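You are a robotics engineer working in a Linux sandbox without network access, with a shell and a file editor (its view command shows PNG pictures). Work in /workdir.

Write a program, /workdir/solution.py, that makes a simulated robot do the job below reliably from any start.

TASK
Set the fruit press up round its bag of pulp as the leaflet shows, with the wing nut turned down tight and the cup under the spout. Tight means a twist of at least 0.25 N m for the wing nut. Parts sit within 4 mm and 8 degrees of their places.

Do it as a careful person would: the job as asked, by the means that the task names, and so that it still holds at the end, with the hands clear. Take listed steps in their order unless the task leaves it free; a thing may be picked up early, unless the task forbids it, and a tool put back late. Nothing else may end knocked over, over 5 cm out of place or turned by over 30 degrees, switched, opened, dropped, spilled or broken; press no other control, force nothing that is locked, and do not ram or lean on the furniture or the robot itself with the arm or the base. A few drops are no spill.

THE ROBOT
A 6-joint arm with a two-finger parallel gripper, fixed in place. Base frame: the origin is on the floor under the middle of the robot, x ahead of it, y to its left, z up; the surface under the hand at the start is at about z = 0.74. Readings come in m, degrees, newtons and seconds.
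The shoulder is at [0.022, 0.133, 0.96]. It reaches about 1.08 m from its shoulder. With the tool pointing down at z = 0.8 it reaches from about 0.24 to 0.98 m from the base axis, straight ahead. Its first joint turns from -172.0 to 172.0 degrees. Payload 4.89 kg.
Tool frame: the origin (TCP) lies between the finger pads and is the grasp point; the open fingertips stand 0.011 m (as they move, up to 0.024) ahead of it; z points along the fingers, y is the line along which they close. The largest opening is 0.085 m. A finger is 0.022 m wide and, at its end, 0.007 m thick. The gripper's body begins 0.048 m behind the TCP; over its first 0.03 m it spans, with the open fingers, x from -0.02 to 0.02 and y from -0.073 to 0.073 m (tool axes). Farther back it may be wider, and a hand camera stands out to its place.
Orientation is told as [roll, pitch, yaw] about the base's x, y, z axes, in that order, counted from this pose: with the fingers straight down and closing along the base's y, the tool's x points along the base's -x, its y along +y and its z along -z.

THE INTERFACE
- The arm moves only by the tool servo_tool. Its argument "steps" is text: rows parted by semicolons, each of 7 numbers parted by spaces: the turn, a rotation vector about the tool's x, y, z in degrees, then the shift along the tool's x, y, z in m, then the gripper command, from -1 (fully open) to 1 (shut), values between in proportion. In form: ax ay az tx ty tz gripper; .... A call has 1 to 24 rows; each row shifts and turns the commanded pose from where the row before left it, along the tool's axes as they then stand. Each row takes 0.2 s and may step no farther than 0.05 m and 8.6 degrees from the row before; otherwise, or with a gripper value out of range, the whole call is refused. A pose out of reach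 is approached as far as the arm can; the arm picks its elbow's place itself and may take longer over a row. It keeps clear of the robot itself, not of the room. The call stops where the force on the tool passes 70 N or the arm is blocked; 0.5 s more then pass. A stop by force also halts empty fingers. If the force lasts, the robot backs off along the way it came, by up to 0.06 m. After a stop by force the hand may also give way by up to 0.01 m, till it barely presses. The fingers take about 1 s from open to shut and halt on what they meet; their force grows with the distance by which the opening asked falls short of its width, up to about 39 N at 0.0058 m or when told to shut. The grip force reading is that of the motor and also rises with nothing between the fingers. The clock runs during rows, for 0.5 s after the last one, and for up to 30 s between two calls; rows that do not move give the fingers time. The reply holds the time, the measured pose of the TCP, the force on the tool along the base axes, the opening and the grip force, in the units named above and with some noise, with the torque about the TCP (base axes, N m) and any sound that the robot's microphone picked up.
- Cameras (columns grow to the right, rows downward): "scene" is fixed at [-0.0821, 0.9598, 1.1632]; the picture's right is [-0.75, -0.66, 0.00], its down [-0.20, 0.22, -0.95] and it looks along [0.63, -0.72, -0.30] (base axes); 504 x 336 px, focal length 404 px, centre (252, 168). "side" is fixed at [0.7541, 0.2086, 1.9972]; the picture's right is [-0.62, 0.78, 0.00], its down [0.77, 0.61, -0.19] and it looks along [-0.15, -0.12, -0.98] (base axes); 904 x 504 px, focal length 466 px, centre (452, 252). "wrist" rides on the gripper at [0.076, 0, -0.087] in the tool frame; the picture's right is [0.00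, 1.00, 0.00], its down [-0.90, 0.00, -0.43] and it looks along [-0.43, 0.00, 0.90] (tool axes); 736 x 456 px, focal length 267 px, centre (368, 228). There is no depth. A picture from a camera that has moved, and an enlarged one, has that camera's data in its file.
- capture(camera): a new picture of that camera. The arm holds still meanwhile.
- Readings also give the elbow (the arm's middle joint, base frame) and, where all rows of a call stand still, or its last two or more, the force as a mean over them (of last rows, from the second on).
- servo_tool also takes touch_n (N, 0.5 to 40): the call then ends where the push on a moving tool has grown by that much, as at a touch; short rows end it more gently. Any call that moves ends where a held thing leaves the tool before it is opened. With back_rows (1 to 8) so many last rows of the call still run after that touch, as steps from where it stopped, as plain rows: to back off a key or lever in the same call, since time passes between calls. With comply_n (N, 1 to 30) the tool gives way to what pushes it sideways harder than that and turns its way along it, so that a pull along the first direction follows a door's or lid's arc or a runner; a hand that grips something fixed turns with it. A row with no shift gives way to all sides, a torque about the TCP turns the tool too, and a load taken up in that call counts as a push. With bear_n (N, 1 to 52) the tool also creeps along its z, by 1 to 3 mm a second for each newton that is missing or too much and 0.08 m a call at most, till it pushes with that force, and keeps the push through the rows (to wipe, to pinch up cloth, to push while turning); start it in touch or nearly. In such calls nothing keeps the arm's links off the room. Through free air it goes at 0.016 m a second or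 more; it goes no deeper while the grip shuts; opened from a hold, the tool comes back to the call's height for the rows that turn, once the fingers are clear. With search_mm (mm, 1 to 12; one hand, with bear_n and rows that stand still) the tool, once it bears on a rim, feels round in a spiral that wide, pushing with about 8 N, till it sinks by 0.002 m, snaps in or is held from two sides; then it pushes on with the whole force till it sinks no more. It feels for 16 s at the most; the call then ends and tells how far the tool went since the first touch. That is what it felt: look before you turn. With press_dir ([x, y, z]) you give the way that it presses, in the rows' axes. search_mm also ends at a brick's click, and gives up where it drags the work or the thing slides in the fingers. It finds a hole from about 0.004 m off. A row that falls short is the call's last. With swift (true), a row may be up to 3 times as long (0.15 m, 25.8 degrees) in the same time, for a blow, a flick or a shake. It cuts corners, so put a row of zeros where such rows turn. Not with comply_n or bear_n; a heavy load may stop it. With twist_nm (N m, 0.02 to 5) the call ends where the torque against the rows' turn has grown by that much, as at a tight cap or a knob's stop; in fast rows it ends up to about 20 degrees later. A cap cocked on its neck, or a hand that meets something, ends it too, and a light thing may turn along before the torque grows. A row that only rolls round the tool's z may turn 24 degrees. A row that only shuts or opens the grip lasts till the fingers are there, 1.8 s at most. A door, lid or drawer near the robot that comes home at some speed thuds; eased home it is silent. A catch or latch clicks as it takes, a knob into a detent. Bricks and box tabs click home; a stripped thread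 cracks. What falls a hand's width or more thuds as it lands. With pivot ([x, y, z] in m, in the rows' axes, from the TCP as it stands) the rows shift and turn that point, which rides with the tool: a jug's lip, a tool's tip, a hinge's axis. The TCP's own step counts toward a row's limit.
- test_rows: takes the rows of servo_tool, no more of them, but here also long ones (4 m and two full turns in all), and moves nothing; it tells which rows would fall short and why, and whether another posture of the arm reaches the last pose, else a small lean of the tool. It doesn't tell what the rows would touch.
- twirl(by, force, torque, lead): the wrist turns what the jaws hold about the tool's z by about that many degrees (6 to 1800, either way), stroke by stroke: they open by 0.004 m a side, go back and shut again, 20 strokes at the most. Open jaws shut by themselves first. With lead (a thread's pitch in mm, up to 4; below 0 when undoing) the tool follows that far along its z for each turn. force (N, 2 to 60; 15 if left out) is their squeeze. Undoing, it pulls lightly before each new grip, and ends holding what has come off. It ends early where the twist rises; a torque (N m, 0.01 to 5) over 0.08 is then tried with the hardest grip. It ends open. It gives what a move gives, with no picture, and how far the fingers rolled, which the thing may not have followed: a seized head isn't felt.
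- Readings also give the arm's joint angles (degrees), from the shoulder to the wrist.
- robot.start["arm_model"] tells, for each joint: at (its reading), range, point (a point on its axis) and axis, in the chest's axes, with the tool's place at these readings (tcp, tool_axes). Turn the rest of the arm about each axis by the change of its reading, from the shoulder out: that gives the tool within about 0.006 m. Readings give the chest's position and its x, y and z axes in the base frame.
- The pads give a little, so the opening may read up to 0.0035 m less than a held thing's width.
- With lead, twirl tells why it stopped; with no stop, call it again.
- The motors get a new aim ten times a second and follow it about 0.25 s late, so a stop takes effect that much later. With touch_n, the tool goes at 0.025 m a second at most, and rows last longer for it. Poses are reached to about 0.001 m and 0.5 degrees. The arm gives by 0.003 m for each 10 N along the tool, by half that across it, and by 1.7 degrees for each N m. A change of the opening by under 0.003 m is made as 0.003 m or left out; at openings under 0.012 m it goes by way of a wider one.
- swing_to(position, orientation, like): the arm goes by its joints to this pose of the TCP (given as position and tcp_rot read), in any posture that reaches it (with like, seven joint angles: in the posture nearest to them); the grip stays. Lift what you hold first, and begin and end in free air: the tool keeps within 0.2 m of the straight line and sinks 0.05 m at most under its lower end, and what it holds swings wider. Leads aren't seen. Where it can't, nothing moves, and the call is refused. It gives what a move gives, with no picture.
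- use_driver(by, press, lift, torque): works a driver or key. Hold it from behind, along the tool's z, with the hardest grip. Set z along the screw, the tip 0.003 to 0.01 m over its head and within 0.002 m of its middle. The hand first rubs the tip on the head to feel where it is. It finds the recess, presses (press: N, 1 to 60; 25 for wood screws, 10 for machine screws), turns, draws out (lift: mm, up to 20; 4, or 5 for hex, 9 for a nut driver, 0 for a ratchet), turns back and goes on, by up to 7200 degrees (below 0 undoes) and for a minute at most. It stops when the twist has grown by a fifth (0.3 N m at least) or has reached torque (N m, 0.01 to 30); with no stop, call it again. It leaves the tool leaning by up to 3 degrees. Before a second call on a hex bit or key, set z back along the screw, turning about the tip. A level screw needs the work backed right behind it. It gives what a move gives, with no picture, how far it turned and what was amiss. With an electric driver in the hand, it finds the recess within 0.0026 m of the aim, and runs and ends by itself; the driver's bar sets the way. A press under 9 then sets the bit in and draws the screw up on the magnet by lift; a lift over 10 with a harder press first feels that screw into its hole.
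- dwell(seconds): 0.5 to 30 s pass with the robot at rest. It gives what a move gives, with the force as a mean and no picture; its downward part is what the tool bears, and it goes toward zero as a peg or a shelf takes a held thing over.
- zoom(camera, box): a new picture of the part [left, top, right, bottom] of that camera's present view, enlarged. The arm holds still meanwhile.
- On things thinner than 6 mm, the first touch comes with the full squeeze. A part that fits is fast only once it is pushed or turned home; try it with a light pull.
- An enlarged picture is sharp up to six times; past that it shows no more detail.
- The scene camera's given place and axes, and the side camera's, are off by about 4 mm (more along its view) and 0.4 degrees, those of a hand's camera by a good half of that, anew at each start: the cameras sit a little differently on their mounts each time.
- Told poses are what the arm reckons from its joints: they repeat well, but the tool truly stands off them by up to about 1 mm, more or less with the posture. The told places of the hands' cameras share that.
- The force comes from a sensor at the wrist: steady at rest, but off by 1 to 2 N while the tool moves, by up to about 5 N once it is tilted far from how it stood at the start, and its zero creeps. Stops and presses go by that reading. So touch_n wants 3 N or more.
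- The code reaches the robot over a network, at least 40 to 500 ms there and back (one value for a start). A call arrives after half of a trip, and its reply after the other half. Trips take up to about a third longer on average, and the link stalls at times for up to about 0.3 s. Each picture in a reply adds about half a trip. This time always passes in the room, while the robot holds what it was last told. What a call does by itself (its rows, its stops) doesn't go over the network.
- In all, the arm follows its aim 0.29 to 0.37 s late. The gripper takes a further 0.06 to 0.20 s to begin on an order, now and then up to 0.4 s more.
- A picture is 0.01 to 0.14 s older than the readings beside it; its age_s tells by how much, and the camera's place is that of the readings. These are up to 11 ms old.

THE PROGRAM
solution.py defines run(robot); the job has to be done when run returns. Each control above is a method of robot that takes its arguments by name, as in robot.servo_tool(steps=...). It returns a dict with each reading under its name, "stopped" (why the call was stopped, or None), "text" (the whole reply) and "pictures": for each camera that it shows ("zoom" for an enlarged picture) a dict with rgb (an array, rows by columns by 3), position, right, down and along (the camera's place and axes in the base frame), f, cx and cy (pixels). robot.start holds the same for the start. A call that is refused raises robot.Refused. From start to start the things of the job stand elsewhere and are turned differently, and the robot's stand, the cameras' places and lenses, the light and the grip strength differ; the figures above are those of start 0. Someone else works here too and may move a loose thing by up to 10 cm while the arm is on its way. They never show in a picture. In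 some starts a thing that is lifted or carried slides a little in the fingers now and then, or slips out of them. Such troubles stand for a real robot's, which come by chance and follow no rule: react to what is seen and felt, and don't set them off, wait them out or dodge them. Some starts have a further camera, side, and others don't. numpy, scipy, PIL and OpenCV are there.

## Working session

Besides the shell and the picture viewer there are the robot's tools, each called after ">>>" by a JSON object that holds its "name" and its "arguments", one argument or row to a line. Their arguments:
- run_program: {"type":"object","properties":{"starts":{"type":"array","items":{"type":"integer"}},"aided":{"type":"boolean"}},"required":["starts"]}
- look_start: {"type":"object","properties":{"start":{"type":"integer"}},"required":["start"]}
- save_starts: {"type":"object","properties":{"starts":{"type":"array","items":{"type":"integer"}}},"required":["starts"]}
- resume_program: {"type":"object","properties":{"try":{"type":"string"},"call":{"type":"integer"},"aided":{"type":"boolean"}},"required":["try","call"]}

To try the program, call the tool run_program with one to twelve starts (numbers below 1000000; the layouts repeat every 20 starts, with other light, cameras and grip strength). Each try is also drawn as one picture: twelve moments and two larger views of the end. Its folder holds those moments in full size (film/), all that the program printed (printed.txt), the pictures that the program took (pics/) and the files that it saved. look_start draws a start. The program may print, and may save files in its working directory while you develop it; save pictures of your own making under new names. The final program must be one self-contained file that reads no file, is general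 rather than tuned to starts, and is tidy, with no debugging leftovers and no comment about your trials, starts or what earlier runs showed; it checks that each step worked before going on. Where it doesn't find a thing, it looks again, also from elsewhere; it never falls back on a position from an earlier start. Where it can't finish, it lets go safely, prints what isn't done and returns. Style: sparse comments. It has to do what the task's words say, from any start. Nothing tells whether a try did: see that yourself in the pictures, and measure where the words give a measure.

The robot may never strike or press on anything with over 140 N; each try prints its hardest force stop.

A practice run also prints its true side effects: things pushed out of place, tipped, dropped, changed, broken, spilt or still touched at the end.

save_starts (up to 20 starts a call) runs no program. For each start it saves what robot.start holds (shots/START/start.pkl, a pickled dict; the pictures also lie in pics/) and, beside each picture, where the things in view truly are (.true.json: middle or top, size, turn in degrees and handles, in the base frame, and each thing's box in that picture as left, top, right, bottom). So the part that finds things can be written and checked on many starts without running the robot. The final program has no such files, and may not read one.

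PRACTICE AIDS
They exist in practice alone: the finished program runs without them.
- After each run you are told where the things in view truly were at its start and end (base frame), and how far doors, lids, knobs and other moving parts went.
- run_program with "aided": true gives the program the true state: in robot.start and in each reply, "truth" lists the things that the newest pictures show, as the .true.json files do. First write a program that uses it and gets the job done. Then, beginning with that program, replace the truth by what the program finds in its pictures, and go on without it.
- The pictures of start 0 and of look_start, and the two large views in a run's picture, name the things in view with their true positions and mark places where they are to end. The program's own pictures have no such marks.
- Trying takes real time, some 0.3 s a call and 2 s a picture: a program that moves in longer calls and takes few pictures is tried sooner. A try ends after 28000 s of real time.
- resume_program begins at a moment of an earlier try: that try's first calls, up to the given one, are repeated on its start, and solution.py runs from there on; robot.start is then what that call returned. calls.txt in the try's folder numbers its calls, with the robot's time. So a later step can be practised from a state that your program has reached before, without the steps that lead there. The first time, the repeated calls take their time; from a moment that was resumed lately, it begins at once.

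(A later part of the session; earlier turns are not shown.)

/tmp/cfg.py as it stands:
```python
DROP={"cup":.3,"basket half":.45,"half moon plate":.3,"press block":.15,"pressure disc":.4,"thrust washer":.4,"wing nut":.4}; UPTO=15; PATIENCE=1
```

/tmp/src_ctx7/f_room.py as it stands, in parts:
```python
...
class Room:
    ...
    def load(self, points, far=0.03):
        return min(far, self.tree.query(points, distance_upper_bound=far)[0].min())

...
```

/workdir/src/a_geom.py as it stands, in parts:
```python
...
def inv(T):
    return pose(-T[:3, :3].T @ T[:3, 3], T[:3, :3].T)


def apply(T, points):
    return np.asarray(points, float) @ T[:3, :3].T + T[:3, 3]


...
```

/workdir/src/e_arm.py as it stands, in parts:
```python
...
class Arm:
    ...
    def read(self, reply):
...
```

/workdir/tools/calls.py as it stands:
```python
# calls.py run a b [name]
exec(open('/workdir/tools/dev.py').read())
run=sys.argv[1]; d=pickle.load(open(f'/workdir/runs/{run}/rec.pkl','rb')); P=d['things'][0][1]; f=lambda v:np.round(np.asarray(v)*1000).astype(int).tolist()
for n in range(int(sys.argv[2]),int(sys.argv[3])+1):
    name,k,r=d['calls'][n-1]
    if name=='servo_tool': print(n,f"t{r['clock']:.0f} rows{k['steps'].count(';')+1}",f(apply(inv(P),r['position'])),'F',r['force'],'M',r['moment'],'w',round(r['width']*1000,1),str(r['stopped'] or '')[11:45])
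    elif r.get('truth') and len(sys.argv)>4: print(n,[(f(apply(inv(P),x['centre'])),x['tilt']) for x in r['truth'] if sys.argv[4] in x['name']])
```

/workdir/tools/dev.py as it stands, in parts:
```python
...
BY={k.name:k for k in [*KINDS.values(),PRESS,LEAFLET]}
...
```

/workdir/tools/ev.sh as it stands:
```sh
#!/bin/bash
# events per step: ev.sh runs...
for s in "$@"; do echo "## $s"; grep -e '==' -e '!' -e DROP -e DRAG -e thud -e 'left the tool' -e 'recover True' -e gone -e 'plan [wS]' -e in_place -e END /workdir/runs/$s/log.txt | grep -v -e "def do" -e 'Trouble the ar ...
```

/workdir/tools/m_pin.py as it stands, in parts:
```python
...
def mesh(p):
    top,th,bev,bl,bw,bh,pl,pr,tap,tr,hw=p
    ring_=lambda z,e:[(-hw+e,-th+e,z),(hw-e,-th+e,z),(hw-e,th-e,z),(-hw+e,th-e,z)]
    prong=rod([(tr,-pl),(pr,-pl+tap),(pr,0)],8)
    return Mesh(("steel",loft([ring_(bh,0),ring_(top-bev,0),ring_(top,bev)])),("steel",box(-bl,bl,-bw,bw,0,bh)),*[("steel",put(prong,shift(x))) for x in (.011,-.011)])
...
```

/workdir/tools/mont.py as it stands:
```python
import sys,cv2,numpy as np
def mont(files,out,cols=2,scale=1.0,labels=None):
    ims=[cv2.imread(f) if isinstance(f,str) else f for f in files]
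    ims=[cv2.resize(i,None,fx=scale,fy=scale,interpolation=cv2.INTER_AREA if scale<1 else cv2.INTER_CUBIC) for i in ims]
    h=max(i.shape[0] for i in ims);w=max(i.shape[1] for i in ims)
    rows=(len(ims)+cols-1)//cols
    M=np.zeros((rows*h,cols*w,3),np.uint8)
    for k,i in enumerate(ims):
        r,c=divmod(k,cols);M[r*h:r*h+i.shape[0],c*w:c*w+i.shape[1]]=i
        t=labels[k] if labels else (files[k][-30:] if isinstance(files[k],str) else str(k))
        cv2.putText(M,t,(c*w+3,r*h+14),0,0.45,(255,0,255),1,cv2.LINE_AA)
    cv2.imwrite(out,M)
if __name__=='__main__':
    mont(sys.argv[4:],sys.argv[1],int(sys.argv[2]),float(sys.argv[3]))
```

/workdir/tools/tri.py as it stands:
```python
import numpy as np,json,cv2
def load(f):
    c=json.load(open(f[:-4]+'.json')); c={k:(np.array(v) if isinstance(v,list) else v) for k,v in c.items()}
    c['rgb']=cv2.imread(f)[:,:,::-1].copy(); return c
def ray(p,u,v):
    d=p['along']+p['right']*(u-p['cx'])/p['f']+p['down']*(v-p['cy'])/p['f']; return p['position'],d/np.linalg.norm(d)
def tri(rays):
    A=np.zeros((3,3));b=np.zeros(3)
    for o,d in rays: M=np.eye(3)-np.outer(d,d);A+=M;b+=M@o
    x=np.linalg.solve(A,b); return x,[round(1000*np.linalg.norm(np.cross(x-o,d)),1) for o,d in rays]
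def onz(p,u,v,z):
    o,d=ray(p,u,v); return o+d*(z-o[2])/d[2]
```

>>> {"name": "run_program", "arguments": {
  "starts": [72,73,74,75,76,77,78,79],
  "aided": true
}}

```text
start 72: the program ran to its end; ended at 1492 s after 564 calls; force stops 0; side effects: none; picture: runs/023_start72/film.png
truly, at the start (base frame, m): basket half middle [0.894, 0.359, 0.784], turned -161.0 degrees; locking pin middle [0.598, -0.103, 0.769], turned -108.0 degrees; half moon plate middle [0.869, -0.093, 0.753], turned -92.0 degrees; basket half middle [0.713, 0.337, 0.784], turned -78.0 degrees; locking pin middle [0.611, -0.061, 0.769], turned -108.0 degrees; half moon plate middle [0.748, -0.11, 0.753], turned -63.0 degrees; press block middle [0.578, -0.271, 0.75], turned 95.0 degrees; press block middle [0.742, -0.356, 0.75], turned 72.0 degrees; press block middle [0.646, -0.293, 0.75], turned 52.0 degrees; press block middle [0.844, -0.298, 0.75], turned 95.0 degrees; pressure disc middle [0.907, 0.525, 0.749], turned 159.0 degrees; thrust washer middle [0.744, -0.23, 0.744], turned -39.0 degrees; enamel cup middle [0.615, 0.488, 0.761], turned 31.0 degrees; wing nut middle [0.594, 0.305, 0.753], turned -101.0 degrees
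truly, at the end (base frame, m): basket half middle [0.741, 0.101, 0.85], turned 90.0 degrees; locking pin middle [0.781, 0.016, 0.886], turned -90.0 degrees; half moon plate middle [0.812, 0.1, 0.873], turned -90.0 degrees; basket half middle [0.819, 0.1, 0.85], turned -90.0 degrees; locking pin middle [0.78, 0.184, 0.886], turned -90.0 degrees; half moon plate middle [0.748, 0.101, 0.873], turned 90.0 degrees; press block middle [0.804, 0.1, 0.916], turned -91.0 degrees; press block middle [0.755, 0.1, 0.916], turned -91.0 degrees; press block middle [0.78, 0.075, 0.896], turned 0.0 degrees; press block middle [0.781, 0.124, 0.896], turned 0.0 degrees; pressure disc middle [0.78, 0.101, 0.935], turned -135.0 degrees; thrust washer middle [0.78, 0.101, 0.948], turned -16.0 degrees; enamel cup middle [0.63, 0.1, 0.771], turned 28.0 degrees; wing nut middle [0.78, 0.1, 0.966], turned 117.0 degrees; pin holder middle [0.604, -0.082, 0.752], turned -108.0 degrees
troubles: 3

start 73: the program ran to its end; ended at 1263 s after 474 calls; force stops 0; side effects: none; picture: runs/023_start73/film.png
truly, at the start (base frame, m): basket half middle [0.71, -0.476, 0.784], turned -134.0 degrees; locking pin middle [0.139, -0.484, 0.769], turned -141.0 degrees; half moon plate middle [0.302, -0.613, 0.753], turned -144.0 degrees; basket half middle [0.572, -0.225, 0.784], turned -139.0 degrees; locking pin middle [0.173, -0.456, 0.769], turned -141.0 degrees; half moon plate middle [0.199, -0.558, 0.753], turned -142.0 degrees; press block middle [-0.005, -0.649, 0.75], turned -10.0 degrees; press block middle [0.194, -0.778, 0.75], turned -154.0 degrees; press block middle [0.063, -0.739, 0.75], turned -18.0 degrees; press block middle [0.361, -0.541, 0.75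], turned 136.0 degrees; pressure disc middle [0.755, -0.103, 0.749], turned -109.0 degrees; thrust washer middle [0.105, -0.626, 0.744], turned -161.0 degrees; enamel cup middle [0.626, 0.002, 0.761], turned 139.0 degrees; wing nut middle [0.498, -0.157, 0.753], turned 69.0 degrees
truly, at the end (base frame, m): basket half middle [0.418, -0.418, 0.85], turned 45.0 degrees; locking pin middle [0.387, -0.505, 0.886], turned -136.0 degrees; half moon plate middle [0.469, -0.468, 0.873], turned -135.0 degrees; basket half middle [0.473, -0.473, 0.85], turned -135.0 degrees; locking pin middle [0.505, -0.386, 0.886], turned 45.0 degrees; half moon plate middle [0.423, -0.422, 0.873], turned 45.0 degrees; press block middle [-0.007, -0.667, 0.75], turned -9.0 degrees; press block middle [0.428, -0.462, 0.896], turned -45.0 degrees; press block middle [0.463, -0.462, 0.916], turned 45.0 degrees; press block middle [0.462, -0.429, 0.896], turned 136.0 degrees; pressure disc middle [0.755, -0.103, 0.749], turned -109.0 degrees; thrust washer middle [0.105, -0.626, 0.744], turned -161.0 degrees; enamel cup middle [0.34, -0.339, 0.771], turned 91.0 degrees; wing nut middle [0.498, -0.157, 0.753], turned 69.0 degrees; pin holder middle [0.156, -0.47, 0.752], turned -141.0 degrees
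EXC } doesn't get into its place")
<run_path>.Failure: the front upper block doesn't get into its place

troubles: 15

start 74: the program ran to its end; ended at 1704 s after 696 calls; force stops 0; side effects: none; picture: runs/023_start74/film.png
truly, at the start (base frame, m): basket half middle [0.876, 0.401, 0.784], turned 173.0 degrees; locking pin middle [0.546, -0.114, 0.769], turned -81.0 degrees; half moon plate middle [0.767, -0.123, 0.753], turned -167.0 degrees; basket half middle [0.716, 0.366, 0.784], turned 93.0 degrees; locking pin middle [0.538, -0.07, 0.769], turned -81.0 degrees; half moon plate middle [0.648, -0.143, 0.753], turned -92.0 degrees; press block middle [0.556, -0.205, 0.75], turned 123.0 degrees; press block middle [0.676, -0.394, 0.75], turned -59.0 degrees; press block middle [0.809, -0.347, 0.75], turned 92.0 degrees; press block middle [0.617, -0.283, 0.75], turned -9.0 degrees; pressure disc middle [0.545, 0.629, 0.749], turned -102.0 degrees; thrust washer middle [0.815, -0.218, 0.744], turned 50.0 degrees; enamel cup middle [0.758, 0.572, 0.761], turned 140.0 degrees; wing nut middle [0.854, 0.305, 0.753], turned -7.0 degrees
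truly, at the end (base frame, m): basket half middle [0.769, 0.1, 0.85], turned -90.0 degrees; locking pin middle [0.73, 0.017, 0.886], turned 91.0 degrees; half moon plate middle [0.763, 0.1, 0.873], turned -90.0 degrees; basket half middle [0.691, 0.1, 0.85], turned 90.0 degrees; locking pin middle [0.73, 0.183, 0.886], turned 90.0 degrees; half moon plate middle [0.699, 0.1, 0.873], turned 91.0 degrees; press block middle [0.73, 0.126, 0.896], turned 179.0 degrees; press block middle [0.705, 0.101, 0.916], turned 89.0 degrees; press block middle [0.755, 0.099, 0.916], turned 89.0 degrees; press block middle [0.73, 0.075, 0.896], turned 0.0 degrees; pressure disc middle [0.73, 0.1, 0.935], turned -145.0 degrees; thrust washer middle [0.729, 0.099, 0.948], turned 88.0 degrees; enamel cup middle [0.58, 0.1, 0.771], turned -96.0 degrees; wing nut middle [0.73, 0.1, 0.966], turned -54.0 degrees; pin holder middle [0.542, -0.092, 0.752], turned -81.0 degrees
troubles: 4

start 75: the program ran to its end; ended at 1396 s after 611 calls; force stops 0; side effects: none; picture: runs/023_start75/film.png
truly, at the start (base frame, m): basket half middle [0.703, -0.532, 0.784], turned 44.0 degrees; locking pin middle [0.17, -0.612, 0.769], turned -128.0 degrees; half moon plate middle [0.349, -0.79, 0.753], turned 8.0 degrees; basket half middle [0.53, -0.31, 0.784], turned -138.0 degrees; locking pin middle [0.197, -0.578, 0.769], turned -128.0 degrees; half moon plate middle [0.223, -0.693, 0.753], turned -129.0 degrees; press block middle [0.112, -0.775, 0.75], turned 54.0 degrees; press block middle [0.262, -0.911, 0.75], turned 66.0 degrees; press block middle [-0.011, -0.873, 0.75], turned -23.0 degrees; press block middle [0.169, -0.841, 0.75], turned -35.0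 degrees; pressure disc middle [0.694, -0.206, 0.749], turned 98.0 degrees; thrust washer middle [0.007, -0.728, 0.744], turned -77.0 degrees; enamel cup middle [0.596, -0.152, 0.761], turned -90.0 degrees; wing nut middle [0.362, -0.35, 0.753], turned 34.0 degrees; pin holder middle [0.184, -0.595, 0.752], turned -128.0 degrees
truly, at the end (base frame, m): basket half middle [0.474, -0.613, 0.85], turned -135.0 degrees; locking pin middle [0.387, -0.645, 0.886], turned -135.0 degrees; half moon plate middle [0.423, -0.564, 0.873], turned 45.0 degrees; basket half middle [0.419, -0.558, 0.85], turned 46.0 degrees; locking pin middle [0.505, -0.526, 0.886], turned -135.0 degrees; half moon plate middle [0.468, -0.609, 0.873], turned -134.0 degrees; press block middle [0.463, -0.604, 0.916], turned 45.0 degrees; press block middle [0.463, -0.57, 0.896], turned -45.0 degrees; press block middle [0.428, -0.57, 0.916], turned 45.0 degrees; press block middle [0.429, -0.604, 0.896], turned 135.0 degrees; pressure disc middle [0.446, -0.587, 0.935], turned 54.0 degrees; thrust washer middle [0.445, -0.586, 0.948], turned -47.0 degrees; enamel cup middle [0.34, -0.481, 0.771], turned -136.0 degrees; wing nut middle [0.446, -0.587, 0.966], turned -91.0 degrees; pin holder middle [0.184, -0.595, 0.752], turned -128.0 degrees
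troubles: 2

start 76: the program ran to its end; ended at 1882 s after 754 calls; force stops 0; side effects: none; picture: runs/023_start76/film.png
truly, at the start (base frame, m): basket half middle [0.81, 0.106, 0.784], turned 145.0 degrees; locking pin middle [0.499, -0.349, 0.769], turned -99.0 degrees; half moon plate middle [0.781, -0.364, 0.753], turned -38.0 degrees; basket half middle [0.644, 0.082, 0.784], turned -98.0 degrees; locking pin middle [0.505, -0.306, 0.769], turned -99.0 degrees; half moon plate middle [0.63, -0.361, 0.753], turned 99.0 degrees; press block middle [0.568, -0.542, 0.75], turned -2.0 degrees; press block middle [0.824, -0.512, 0.75], turned 91.0 degrees; press block middle [0.508, -0.624, 0.75], turned 13.0 degrees; press block middle [0.711, -0.529, 0.75], turned 51.0 degrees; pressure disc middle [0.686, 0.349, 0.749], turned 171.0 degrees; thrust washer middle [0.554, -0.455, 0.744], turned -6.0 degrees; enamel cup middle [0.625, 0.253, 0.761], turned 142.0 degrees; wing nut middle [0.5, 0.028, 0.753], turned 50.0 degrees; pin holder middle [0.502, -0.327, 0.752], turned -99.0 degrees
truly, at the end (base frame, m): basket half middle [0.642, -0.149, 0.85], turned 90.0 degrees; locking pin middle [0.681, -0.233, 0.886], turned -91.0 degrees; half moon plate middle [0.713, -0.15, 0.873], turned -90.0 degrees; basket half middle [0.719, -0.15, 0.85], turned -90.0 degrees; locking pin middle [0.681, -0.066, 0.886], turned -91.0 degrees; half moon plate middle [0.648, -0.15, 0.873], turned 89.0 degrees; press block middle [0.705, -0.15, 0.916], turned -90.0 degrees; press block middle [0.68, -0.175, 0.896], turned -1.0 degrees; press block middle [0.656, -0.15, 0.916], turned -90.0 degrees; press block middle [0.68, -0.124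, 0.896], turned -1.0 degrees; pressure disc middle [0.68, -0.151, 0.935], turned 125.0 degrees; thrust washer middle [0.679, -0.15, 0.948], turned 22.0 degrees; enamel cup middle [0.53, -0.151, 0.771], turned 98.0 degrees; wing nut middle [0.68, -0.15, 0.966], turned -58.0 degrees; pin holder middle [0.502, -0.327, 0.752], turned -99.0 degrees
troubles: 3

start 77: the program ran to its end; ended at 1743 s after 653 calls; force stops 0; side effects: none; picture: runs/023_start77/film.png
truly, at the start (base frame, m): basket half middle [0.709, 0.287, 0.784], turned -130.0 degrees; locking pin middle [0.477, -0.184, 0.769], turned -88.0 degrees; half moon plate middle [0.693, -0.154, 0.753], turned 98.0 degrees; basket half middle [0.537, 0.325, 0.784], turned -94.0 degrees; locking pin middle [0.476, -0.14, 0.769], turned -88.0 degrees; half moon plate middle [0.584, -0.149, 0.753], turned -79.0 degrees; press block middle [0.461, -0.428, 0.75], turned -72.0 degrees; press block middle [0.74, -0.294, 0.75], turned -75.0 degrees; press block middle [0.53, -0.302, 0.75], turned -63.0 degrees; press block middle [0.729, -0.394, 0.75], turned -168.0 degrees; pressure disc middle [0.698, 0.515, 0.749], turned 154.0 degrees; thrust washer middle [0.551, -0.442, 0.744], turned 54.0 degrees; enamel cup middle [0.554, 0.504, 0.761], turned -57.0 degrees; wing nut middle [0.438, 0.217, 0.753], turned 96.0 degrees; pin holder middle [0.477, -0.162, 0.752], turned -88.0 degrees
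truly, at the end (base frame, m): basket half middle [0.591, 0.051, 0.85], turned 90.0 degrees; locking pin middle [0.631, -0.034, 0.886], turned -92.0 degrees; half moon plate middle [0.599, 0.051, 0.873], turned 90.0 degrees; basket half middle [0.669, 0.05, 0.85], turned -90.0 degrees; locking pin middle [0.629, 0.134, 0.886], turned 88.0 degrees; half moon plate middle [0.662, 0.05, 0.873], turned -90.0 degrees; press block middle [0.605, 0.05, 0.916], turned 90.0 degrees; press block middle [0.63, 0.076, 0.896], turned 0.0 degrees; press block middle [0.629, 0.025, 0.896], turned 0.0 degrees; press block middle [0.654, 0.051, 0.916], turned -90.0 degrees; pressure disc middle [0.631, 0.05, 0.935], turned 113.0 degrees; thrust washer middle [0.63, 0.05, 0.948], turned 100.0 degrees; enamel cup middle [0.48, 0.05, 0.771], turned -51.0 degrees; wing nut middle [0.63, 0.05, 0.966], turned 132.0 degrees; pin holder middle [0.477, -0.162, 0.752], turned -88.0 degrees
troubles: 4

start 78: the program ran to its end; ended at 632 s after 222 calls; force stops 0; side effects: none; picture: runs/023_start78/film.png
truly, at the start (base frame, m): basket half middle [0.519, 0.719, 0.784], turned 137.0 degrees; locking pin middle [0.383, 0.327, 0.769], turned -42.0 degrees; half moon plate middle [0.603, 0.484, 0.753], turned 142.0 degrees; basket half middle [0.154, 0.723, 0.784], turned -48.0 degrees; locking pin middle [0.35, 0.357, 0.769], turned -42.0 degrees; half moon plate middle [0.488, 0.405, 0.753], turned -38.0 degrees; press block middle [0.68, 0.24, 0.75], turned 52.0 degrees; press block middle [0.625, 0.302, 0.75], turned -81.0 degrees; press block middle [0.696, 0.385, 0.75], turned -19.0 degrees; press block middle [0.546, 0.145, 0.75], turned 84.0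 degrees; pressure disc middle [0.048, 0.828, 0.749], turned -32.0 degrees; thrust washer middle [0.509, 0.266, 0.744], turned 166.0 degrees; enamel cup middle [0.252, 0.834, 0.761], turned -6.0 degrees; wing nut middle [0.114, 0.608, 0.753], turned -53.0 degrees
truly, at the end (base frame, m): basket half middle [0.342, 1.053, 0.784], turned -33.0 degrees; locking pin middle [0.383, 0.327, 0.769], turned -42.0 degrees; half moon plate middle [0.603, 0.484, 0.753], turned 142.0 degrees; basket half middle [0.403, 0.615, 0.85], turned -45.0 degrees; locking pin middle [0.35, 0.357, 0.769], turned -42.0 degrees; half moon plate middle [0.488, 0.405, 0.753], turned -38.0 degrees; press block middle [0.68, 0.24, 0.75], turned 52.0 degrees; press block middle [0.625, 0.302, 0.75], turned -81.0 degrees; press block middle [0.696, 0.385, 0.75], turned -19.0 degrees; press block middle [0.546, 0.145, 0.75], turned 84.0 degrees; pressure disc middle [0.048, 0.828, 0.749], turned -32.0 degrees; thrust washer middle [0.509, 0.266, 0.744], turned 166.0 degrees; enamel cup middle [0.27, 0.481, 0.771], turned 100.0 degrees; wing nut middle [0.114, 0.608, 0.753], turned -53.0 degrees
EXC can't be gripped where it lies")
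<run_path>.Trouble: the basket half can't be gripped where it lies

troubles: 4

start 79: the program ran to its end; ended at 1892 s after 751 calls; force stops 0; side effects: none; picture: runs/023_start79/film.png
truly, at the start (base frame, m): basket half middle [0.75, 0.262, 0.784], turned -114.0 degrees; locking pin middle [0.516, -0.146, 0.769], turned -101.0 degrees; half moon plate middle [0.775, -0.095, 0.753], turned -21.0 degrees; basket half middle [0.615, 0.29, 0.784], turned -90.0 degrees; locking pin middle [0.524, -0.103, 0.769], turned -101.0 degrees; half moon plate middle [0.609, -0.241, 0.753], turned 100.0 degrees; press block middle [0.486, -0.396, 0.75], turned 115.0 degrees; press block middle [0.724, -0.254, 0.75], turned 157.0 degrees; press block middle [0.818, -0.326, 0.75], turned 95.0 degrees; press block middle [0.73, -0.408, 0.75], turned 51.0 degrees; pressure disc middle [0.557, 0.563, 0.749], turned 88.0 degrees; thrust washer middle [0.51, -0.258, 0.744], turned -104.0 degrees; enamel cup middle [0.547, 0.431, 0.761], turned 6.0 degrees; wing nut middle [0.521, 0.244, 0.753], turned -80.0 degrees
truly, at the end (base frame, m): basket half middle [0.719, 0.05, 0.85], turned -90.0 degrees; locking pin middle [0.68, -0.034, 0.886], turned -91.0 degrees; half moon plate middle [0.713, 0.05, 0.873], turned -90.0 degrees; basket half middle [0.64, 0.05, 0.85], turned 90.0 degrees; locking pin middle [0.679, 0.133, 0.886], turned 89.0 degrees; half moon plate middle [0.648, 0.049, 0.873], turned 90.0 degrees; press block middle [0.656, 0.05, 0.916], turned 91.0 degrees; press block middle [0.68, 0.074, 0.896], turned -179.0 degrees; press block middle [0.68, 0.025, 0.896], turned 0.0 degrees; press block middle [0.705, 0.05, 0.916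], turned 91.0 degrees; pressure disc middle [0.68, 0.05, 0.935], turned 43.0 degrees; thrust washer middle [0.679, 0.05, 0.948], turned -175.0 degrees; enamel cup middle [0.53, 0.05, 0.771], turned -66.0 degrees; wing nut middle [0.68, 0.05, 0.966], turned 139.0 degrees; pin holder middle [0.52, -0.125, 0.752], turned -100.0 degrees
troubles: 7
```

```bash
cd /workdir; cat > tools/ev2.sh <<'EOF'
#!/bin/bash
bash /workdir/tools/ev.sh "$@" | sed -E 's/the arm stopped in row [0-9]+: //; s/DRAG [^|]*/DRAG /; s/ (at\[[^]]*\]) bite/ b/g; s/half moon |press |thrust |locking |pressure //g' | grep -e '##' -e '!' -e LEFT -e gone -e SPARE -e thud -e yes -e DROP -e DRAG | grep -v '^== [0-9]* wing nut | w32 b8 lean [0-9/]* | [0-9]* LEFT z 24[0-9.]*$' | cut -c1-${W:-200}
EOF
bash tools/ev2.sh 023_start73 023_start78; sed -n '/front upper/,$p' runs/023_start73/log.txt | grep -v -e locate -e TEST | sed -n 1,26p | cut -c1-170
```

```text
## 023_start73
== 54 back basket half | w10.1 b17 lean 20/20 | DROP 4/22 at [-13,-239] low 20 | ! 68 move the force on the tool changed by as much as was aske
== 227 right lower block | w20 b3 lean 15/15 | DROP 23/39 at [-30,202] low 20 | found [-30,205,10]r0+0T[0,-1,0]tilt0
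== 285 back upper block | w20 b6 lean 10/10 | ! 289 pick the block has moved | found [36,406,10]r0+0T[0,-1,0]tilt0
== 334 front upper block | w20 b6 lean 10/10 | DROP 0/35 at [172,463] low 30
== 419 front upper block | w20 b-3 lean 21/15 | ! 419 travel there is no free way
== 424 front upper block | w20 b-3 lean 21/15 | ! 424 travel there is no free way
== 429 front upper block | w20 b-3 lean 21/15 | ! 429 travel there is no free way
== 434 front upper block | w20 b-3 lean 21/15 | ! 434 travel there is no free way
== 439 front upper block | w20 b-3 lean 18/10 | ! 439 travel there is no free way
== 444 front upper block | w20 b-3 lean 18/10 | ! 444 travel there is no free way
== 449 front upper block | w20 b-3 lean 18/10 | ! 449 travel there is no free way
== 454 front upper block | w20 b-3 lean 18/10 | ! 454 travel there is no free way
== 459 front upper block | w20 b3 lean 11/10 | ! 459 travel there is no free way
== 464 front upper block | w20 b3 lean 11/10 | ! 464 travel there is no free way
== 469 front upper block | w20 b3 lean 11/10 | ! 469 travel there is no free way
## 023_start78
== 67 back basket half | w10.1 b17 lean 20/20 | DROP 39/52 at [-54,-9] low 260 | 78 thud,thud | found [-273,-150,36]r1+0T[1,1,-1]tilt90
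== 128 front basket half | SPARE w10.1 b11 lean 19/19 | found [-142,-300,36]r1+0T[0,1,-1]tilt90
== 164 front basket half | SPARE w7.8 b3 lean 38/53 | 175 LEFT z 184.9 | found [-306,-353,44]r3+0T[1,1,0]tilt180
== 197 front basket half | ! 198 drag the basket half can't be gripped where it lies
== 200 front basket half | found [-306,-353,44]r3+0T[1,1,0]tilt180 | ! 222 drag the basket half can't be gripped where it lies
== 334 front upper block
  334 plan w20.0 at[30.0, 0.0, 10.0] bite6.0 lean 10/10 16.2s
  339 recheck True [-0.2,1.1,-0.0][-0.0,-0.0,0.0]
  342 pick w19.9 F[0.3, 0.2, 0.0]
  DROP 343 press block row 0/35 at [172.0, 463.0] low 30.0
  ! 347 move Trouble the press block left the fingers
  386 recover False 
  389 recover False 
  395 recover False 
  398 recover False 
  401 recover False 
  404 recover False 
  407 recover False 
  410 recover False 
  413 recover False 
  416 recover False 
  419 recover False 
== 419 front upper block
  419 plan w20.0 at[23.0, 0.0, 10.0] bite-3.0 lean 21/15 25.7s
  ! 419 travel Trouble there is no free way
== 424 front upper block
  424 plan w20.0 at[-23.0, 0.0, 10.0] bite-3.0 lean 21/15 20.0s
  ! 424 travel Trouble there is no free way
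== 429 front upper block
  429 plan w20.0 at[-23.0, 0.0, 10.0] bite-3.0 lean 21/15 15.8s
  ! 429 travel Trouble there is no free way
```

```bash
cd /workdir; export OMP_NUM_THREADS=1; python3 tools/calls.py 023_start73 342 386 block | grep rows | cut -c1-110 | tail -12; grep -e locate -e TEST runs/023_start73/log.txt | tail -22 | head -12 | cut -c1-200; python3 - <<'EOF'
exec(open('/workdir/tools/dev.py').read())
d=pickle.load(open('runs/023_start73/rec.pkl','rb')); print([ (i+1,c[0][:4]) for i,c in enumerate(d['calls'])][346:392:1][-22:]); last=[c[2] for c in d['calls'] if c[0]=='servo_tool'][-1]; print(last['joint angles'],last['position'],last['tcp_rot'])
print([(n,np.round(apply(inv(d['things'][0][1])@T,BY[n].mesh.middle)*1000).tolist()) for n,T in d['things'] if n=='press block'])
EOF
```

```text
342 t891 rows4 [144, 444, 58] F [0.3, 0.2, 0.0] M [-0.03, 0.03, 0.02] w 19.9 
344 t897 rows3 [127, 469, 48] F [-0.1, 0.5, 0.9] M [-0.08, -0.02, 0.03] w 39.5 
345 t899 rows1 [127, 468, 48] F [0.0, 0.3, 0.7] M [-0.05, -0.02, 0.02] w 59.6 
346 t900 rows1 [127, 468, 48] F [0.1, 0.2, 0.7] M [-0.03, -0.01, 0.01] w 0.0 
347 t902 rows1 [127, 468, 48] F [0.0, 0.2, 0.5] M [-0.03, 0.0, 0.01] w 0.0 
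348 t903 rows3 [127, 468, 48] F [-0.2, 0.4, 0.7] M [-0.06, -0.04, 0.02] w 0.0 
349 t905 rows1 [127, 468, 48] F [-0.2, 0.4, 0.8] M [-0.06, -0.04, 0.03] w 59.9 
375 t918 rows24 [93, 491, 424] F [-0.1, -0.1, 0.4] M [0.0, -0.02, 0.01] w 59.9 
378 t924 rows24 [146, 500, 360] F [-0.5, -0.2, 0.7] M [-0.01, -0.09, 0.01] w 59.9 
    366 TEST would fall short: row 14, 15, 16, 17, 18, 19, 20, 21 (row 14: the arm would meet the robot's body; short by 0.011 m and 3.0 degrees; no clear posture reaches the last pose from here; it d
    367 TEST would fall short: row 14, 15, 16, 17, 18, 19, 20, 21, 22 (row 14: the arm would meet the robot's body; short by 0.008 m and 3.0 degrees; no clear posture reaches the last pose from here; 
    368 TEST would fall short: row 11, 12, 13, 14, 15, 16, 17, 18, 19 (row 11: the arm would meet the robot's body; short by 0.012 m and 2.0 degrees; no clear posture reaches the last pose from here; 
    369 TEST would fall short: row 12, 13, 14, 15, 16, 17, 18, 19 (row 12: the arm would meet the robot's body; short by 0.016 m and 3.0 degrees; no clear posture reaches the last pose from here; it d
    370 TEST would fall short: row 12, 13, 14, 15, 16, 17, 18, 19, 20 (row 12: the arm would meet the robot's body; short by 0.007 m and 2.0 degrees; no clear posture reaches the last pose from here; 
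    371 TEST would fall short: row 13, 14, 15, 16, 17, 18, 19, 20 (row 13: the arm would meet the robot's body; short by 0.011 m and 3.0 degrees; no clear posture reaches the last pose from here; it d
    372 TEST would fall short: row 14, 15, 16, 17, 18, 19, 20, 21 (row 14: the arm would meet the robot's body; short by 0.011 m and 3.0 degrees; no clear posture reaches the last pose from here; it d
    373 TEST would fall short: row 14, 15, 16, 17, 18, 19, 20, 21, 22 (row 14: the arm would meet the robot's body; short by 0.008 m and 3.0 degrees; no clear posture reaches the last pose from here; 
  380 locate press blo 0.70[161,478,9]r0+4 0.26[189,498,9]r0+2 0.26[189,498,9]r0+2 15s
  383 locate press blo 0.49[167,472,-15]r0+12 0.46[163,476,-3]r0+1 0.46[161,475,-2]r0+0 9s
  386 locate press blo 0.62[162,476,6]r0+15 0.49[162,468,-17]r0+12 0.49[162,468,-17]r0+12 8s
  389 locate press blo 0.83[162,476,8]r0+15 12s
[(371, 'test'), (372, 'test'), (373, 'test'), (374, 'test'), (375, 'serv'), (376, 'zoom'), (377, 'test'), (378, 'serv'), (379, 'zoom'), (380, 'zoom'), (381, 'zoom'), (382, 'zoom'), (383, 'zoom'), (384, 'zoom'), (385, 'zoom'), (386, 'zoom'), (387, 'zoom'), (388, 'zoom'), (389, 'zoom'), (390, 'zoom'), (391, 'zoom'), (392, 'zoom')]
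[-107.3, 29.0, 0.0, 58.6, 84.1, 89.3, -172.1] [-0.0125, -0.6924, 1.1] [-0.2, -3.6, 64.7]
[('press block', [-1.0, -23.0, 156.0]), ('press block', [0.0, 24.0, 156.0]), ('press block', [-24.0, 0.0, 176.0]), ('press block', [162.0, 476.0, 6.0])]
```

```bash
cd /workdir; W=190 bash tools/ev2.sh 023_start72 023_start74 023_start75 023_start76 023_start77 023_start79; grep -c TEST runs/02[23]*/log.txt | sed 's/.*start//; s/.log.txt//' | tr '\n' ' '
```

```text
## 023_start72
== 34 cup | w56.2 b8 lean 0/0 | DROP 17/20 at [183,0] low 28 | found [217,10,27]r0+13T[1,0,-1]tilt13
== 289 disc | w34 b0 lean 25/25 | 298 LEFT z 64 | found [-130,-424,9]r0+0T[-0,-0,-0]tilt0
== 341 washer | w38 b3 lean 0/0 | DROP 3/25 at [-6,284] low 20 | found [22,307,4]r0+0T[-0,0,-1]tilt0
## 023_start74
== 72 front basket half | w10.1 b11 lean 20/20 | DROP 24/27 at [47,-0] low 132 | found [39,-0,110]r0+0T[0,1,-0]tilt0
== 114 back basket half | found [-38,-3,110]r0+0T[-0,-0,-0]tilt0 | SPARE w10.1 b17 lean 20/20 | found [119,-301,44]r0+0T[0,-0,0]tilt0
== 312 right lower block | w20 b3 lean 10/10 | DROP 15/23 at [-19,130] low 163 | 323 thud | found [-84,179,10]r0+0T[-0,-0,0]tilt90
== 398 front upper block | w20 b6 lean 10/10 | DROP 2/48 at [51,482] low 25 | found [52,490,10]r0+0T[0,-0,0]tilt0
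== 477 washer | w38 b3 lean 0/0 | DROP 0/23 at [-86,318] low 30 | found [-87,313,4]r0+0T[0,1,-1]tilt0
## 023_start75
== 208 back plate | w15 b4 lean 20/20 | DROP 4/52 at [-82,217] low 185 | found [-72,241,13]r0+0T[-0,-0,0]tilt0
== 262 front plate | w15 b4 lean 20/20 | DROP 19/24 at [48,12] low 180 | found [61,30,167]r0+0T[-0,0,0]tilt0
## 023_start76
== 69 front basket half | w10.1 b17 lean 20/20 | DROP 1/26 at [-133,-260] low 30 | found [-82,-281,44]r0+0T[1,0,0]tilt0
== 160 back plate | w15 b4 lean 20/20 | DROP 26/48 at [-76,172] low 44 | found [-71,159,11]r4+7T[-3,6,15]tilt27
== 224 front plate | 232 drag DRAG | found [-64,141,13]r0+0T[-0,-1,0]tilt0
== 396 wing nut | w32 b8 lean 0/0 | DROP 19/24 at [12,-12] low 252 | 407 thud
== 552 wing nut | SPARE w11.8 b7 lean 43/33 | found [121,-282,13]r0+0T[1,-0,-0]tilt0
## 023_start77
== 34 cup | w56.2 b8 lean 0/0 | DROP 12/30 at [9,-268] low 76 | found [14,-258,21]r0+0T[-0,-0,-0]tilt0
== 91 back basket half | w10.1 b17 lean 20/20 | DROP 16/21 at [-64,0] low 132 | found [-198,19,36]r1+0T[-0,-0,-1]tilt90
== 152 front basket half | SPARE w7.8 b11 lean 23/70 | found [21,-282,44]r0+0T[0,-1,0]tilt0
== 272 front plate | w15 b4 lean 20/20 | DROP 2/24 at [-42,221] low 20 | found [-59,205,13]r0+0T[-0,-0,0]tilt0
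== 451 wing nut | w32 b8 lean 0/0 | DROP 1/35 at [193,-168] low 30 | found [211,-164,14]r0+0T[0,0,-1]tilt0
## 023_start79
== 55 back basket half | w10.1 b17 lean 20/20 | 65 LEFT z 165.4 | found [-157,-75,44]r0+0T[-0,-0,0]tilt0
== 151 right pin | w21.8 b5 lean 0/0 | 160 LEFT z 94.3 | found [163,197,30]r0+3T[-0,-1,-1]tilt0
== 215 back plate | w15 b4 lean 20/20 | DROP 17/27 at [-139,40] low 89 | found [-147,48,13]r0+0T[0,-1,0]tilt0
== 297 left lower block | w20 b6 lean 10/10 | DROP 17/31 at [-152,33] low 122 | found [-188,-29,10]r0+0T[0,-0,0]tilt90
== 403 front upper block | w20 b6 lean 10/10 | 414 LEFT z 161.5 | found [56,175,10]r0+0T[0,0,-0]tilt0
== 464 disc | w34 b4 lean 0/0 | ! 473 pick the disc isn't in the fingers | found [40,-561,9]r0+0T[0,0,0]tilt0
== 518 washer | w38 b3 lean 0/0 | DROP 18/30 at [-88,110] low 123 | 528 thud | found [-80,130,5]r0+0T[-0,-1,-1]tilt0
60:0 61:0 62:0 63:0 64:0 65:0 66:0 67:0 68:0 69:0 70:0 71:0 72:0 73:24 74:0 75:12 76:0 77:0 78:12 79:0 
```

```bash
cd /workdir && ls && wc -l src/*.py && cat src/e_arm.py
```

```text
pics
runs
shots
solution.py
src
start0
tools
v
   183 src/a_geom.py
   124 src/b_models.py
   192 src/c_view.py
   257 src/d_kinds.py
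   145 src/e_arm.py
   107 src/f_room.py
   112 src/f_steps.py
   155 src/g_robot.py
   216 src/h_find.py
   368 src/i_hand.py
   229 src/j_job.py
  2088 total
# ---------------------------------------------------------------- the arm

DOWN = pose(rot=np.diag([-1.0, 1.0, -1.0]))


class Trouble(Exception):
    """A step didn't work out; the caller may try again."""


class Failure(Exception):
    """The job can't go on."""


def jaw_command(width):
    return float(np.clip(1 - 2 * width / OPENING, -1, 1))


def upright(p, yaw, pitch=0.0):
    """Tool pose with the fingers down and the camera looking toward `yaw`."""
    return spot(*p, yaw) @ turn(EY, pitch) @ DOWN


def raised(T, dz):
    return shift(z=dz) @ T


def levelled(poses):
    """The poses with their tilt changing evenly from the first to the last."""
    ups = np.linspace(poses[0][2, :3], poses[-1][2, :3], len(poses))
    return [T @ turn(unit(np.cross(up, T[2, :3])), angle(up, T[2, :3])) for T, up in zip(poses, ups)]


def heading(T):
    return bearing(T[:3, 1]) - 90


def line(A, B, step):
    """Poses from A (left out) to B, no farther apart than a row may go."""
    way = untwist(inv(A) @ B)
    n = int(np.ceil(max(norm(way[:3]) / step, np.degrees(norm(way[3:])) / 7.5, 1)))
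    return [A @ twist(way * k / n) for k in range(1, n + 1)]


def through(poses, step):
    return [T for A, B in zip(poses, poses[1:]) for T in line(A, B, step)]


def rows(poses, command):
    steps = [untwist(inv(a) @ b) for a, b in zip(poses, poses[1:])]
    return "; ".join(" ".join(f"{v:.6f}" for v in (*np.degrees(s[3:]), *s[:3], command)) for s in steps)


class Arm:
    def __init__(self, robot):
        self.robot = robot
        model = robot.start["arm_model"]
        self.used = [i for i, a in enumerate(model["axis"]) if norm(np.array(a)) > 0.5]
        chest = pose(robot.start["chest position"], np.transpose(robot.start["chest axes"]))
        self.pivots = apply(chest, model["point"])[self.used]
        self.axes = unit(np.array(model["axis"])[self.used] @ chest[:3, :3].T)
        self.shoulder = self.pivots[0]
        self.home = np.array(model["at"])[self.used]
        self.limits = np.array(model["range"])[self.used] + np.outer([5, 5, 12, 5, 5, 3], [1, -1])
        self.home_tool = chest @ pose(model["tcp"], np.transpose(model["tool_axes"]))
        self.skew = np.cross(np.eye(3)[None], self.axes[:, None])
        self.command = -1.0
        self.read(robot.start)

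    def read(self, reply):
        rot = Rotation.from_euler("xyz", reply["tcp_rot"], degrees=True).as_matrix()
        self.tool = pose(reply["position"], rot) @ DOWN
        self.width = reply["width"]
        self.force = np.array(reply["force"])
        self.moment = np.array(reply["moment"])
        self.joints = np.array(reply["joint angles"])[self.used]
        self.stopped = reply["stopped"]

    def forward(self, joints):
        q = np.radians(joints - self.home)[:, None, None]
        turns = np.eye(3) + np.sin(q) * self.skew + (1 - np.cos(q)) * self.skew @ self.skew
        rot, p = np.eye(3), np.zeros(3)
        pivots, axes = [], []
        for R, pivot, axis in zip(turns, self.pivots, self.axes):
            pivots.append(rot @ pivot + p)
            axes.append(rot @ axis)
            rot, p = rot @ R, p + rot @ (pivot - R @ pivot)
        return pose(p, rot) @ self.home_tool, np.array(pivots), np.array(axes)

    def solve(self, goal, seed=None):
        """Joint angles for a tool pose, or None out of reach. Without a seed the wrist picks its turn."""
        q = self.home.copy() if seed is None else seed.copy()
        if seed is None:
            q[0] += wrap(bearing(goal[:3, 3]) - bearing(self.home_tool[:3, 3]))
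            q[5] += q[0] - self.home[0] - heading(goal) + heading(self.home_tool)
        for _ in range(25):
            T, pivots, axes = self.forward(q)
            error = np.r_[goal[:3, 3] - T[:3, 3], 0.15 * np.cross(T[:3, :3].T, goal[:3, :3].T).sum(0)]
            if norm(error) < 3e-4:
                q[5] = wrap(q[5]) if seed is None else q[5]
                return q if np.all((q >= self.limits[:, 0]) & (q <= self.limits[:, 1])) else None
            J = np.vstack([np.cross(axes, T[:3, 3] - pivots).T, 0.3 * axes.T])
            step = np.degrees(np.linalg.solve(J.T @ J + 1e-5 * np.eye(6), J.T @ error))
            q += step * min(1, 25 / np.abs(step).max())
            q[2] = max(q[2], 3.0)
        return None

    def links(self, joints):
        """The forearm and the wrist as (end, end, radius)."""
        _, pivots, axes = self.forward(joints)
        elbow, first, second, third = pivots[2:]
        side = unit(second - first)
        corner = third + axes[5] * ((second - third) @ axes[5])
        return [(elbow + side * ((first - elbow) @ side), first, 0.05),
                (first - 0.03 * side, second, 0.048),
                (second - 0.03 * unit(corner - second), corner, 0.048),
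                (corner - 0.03 * axes[5], corner + 0.05 * axes[5], 0.048)]

    def swing(self, A, B, least=2):
        """Poses from A to B as the joints would go, the wrist unwinding as needed; none if out of reach."""
        a, b = self.solve(A, self.joints), self.solve(B)
        if a is None or b is None:
            return []
        count = max(least, 2 + int(norm((b - a) / (1, 1.4, 2, 3, 3, 3.5))))
        return [self.forward(q)[0] for q in np.linspace(a, b, count)]

    def follow(self, poses, **options):
        """Runs through the poses; True if nothing stopped the arm."""
        for k in range(0, len(poses), 24):
            chunk = [self.tool if k == 0 else poses[k - 1], *poses[k:k + 24]]
            self.read(self.robot.servo_tool(steps=rows(chunk, self.command), **options))
            if self.stopped:
                return False
        return True

    def allows(self, poses):
        """Whether the robot itself finds the way free."""
        marks = np.unique(np.linspace(0, len(poses) - 1, 24).astype(int))
        reply = self.robot.test_rows(steps=rows([self.tool] + [poses[k] for k in marks], self.command))
        return "row" not in str(reply.get("would fall short"))

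    def jaws(self, width):
        self.command = jaw_command(width)
        self.follow([self.tool])
```

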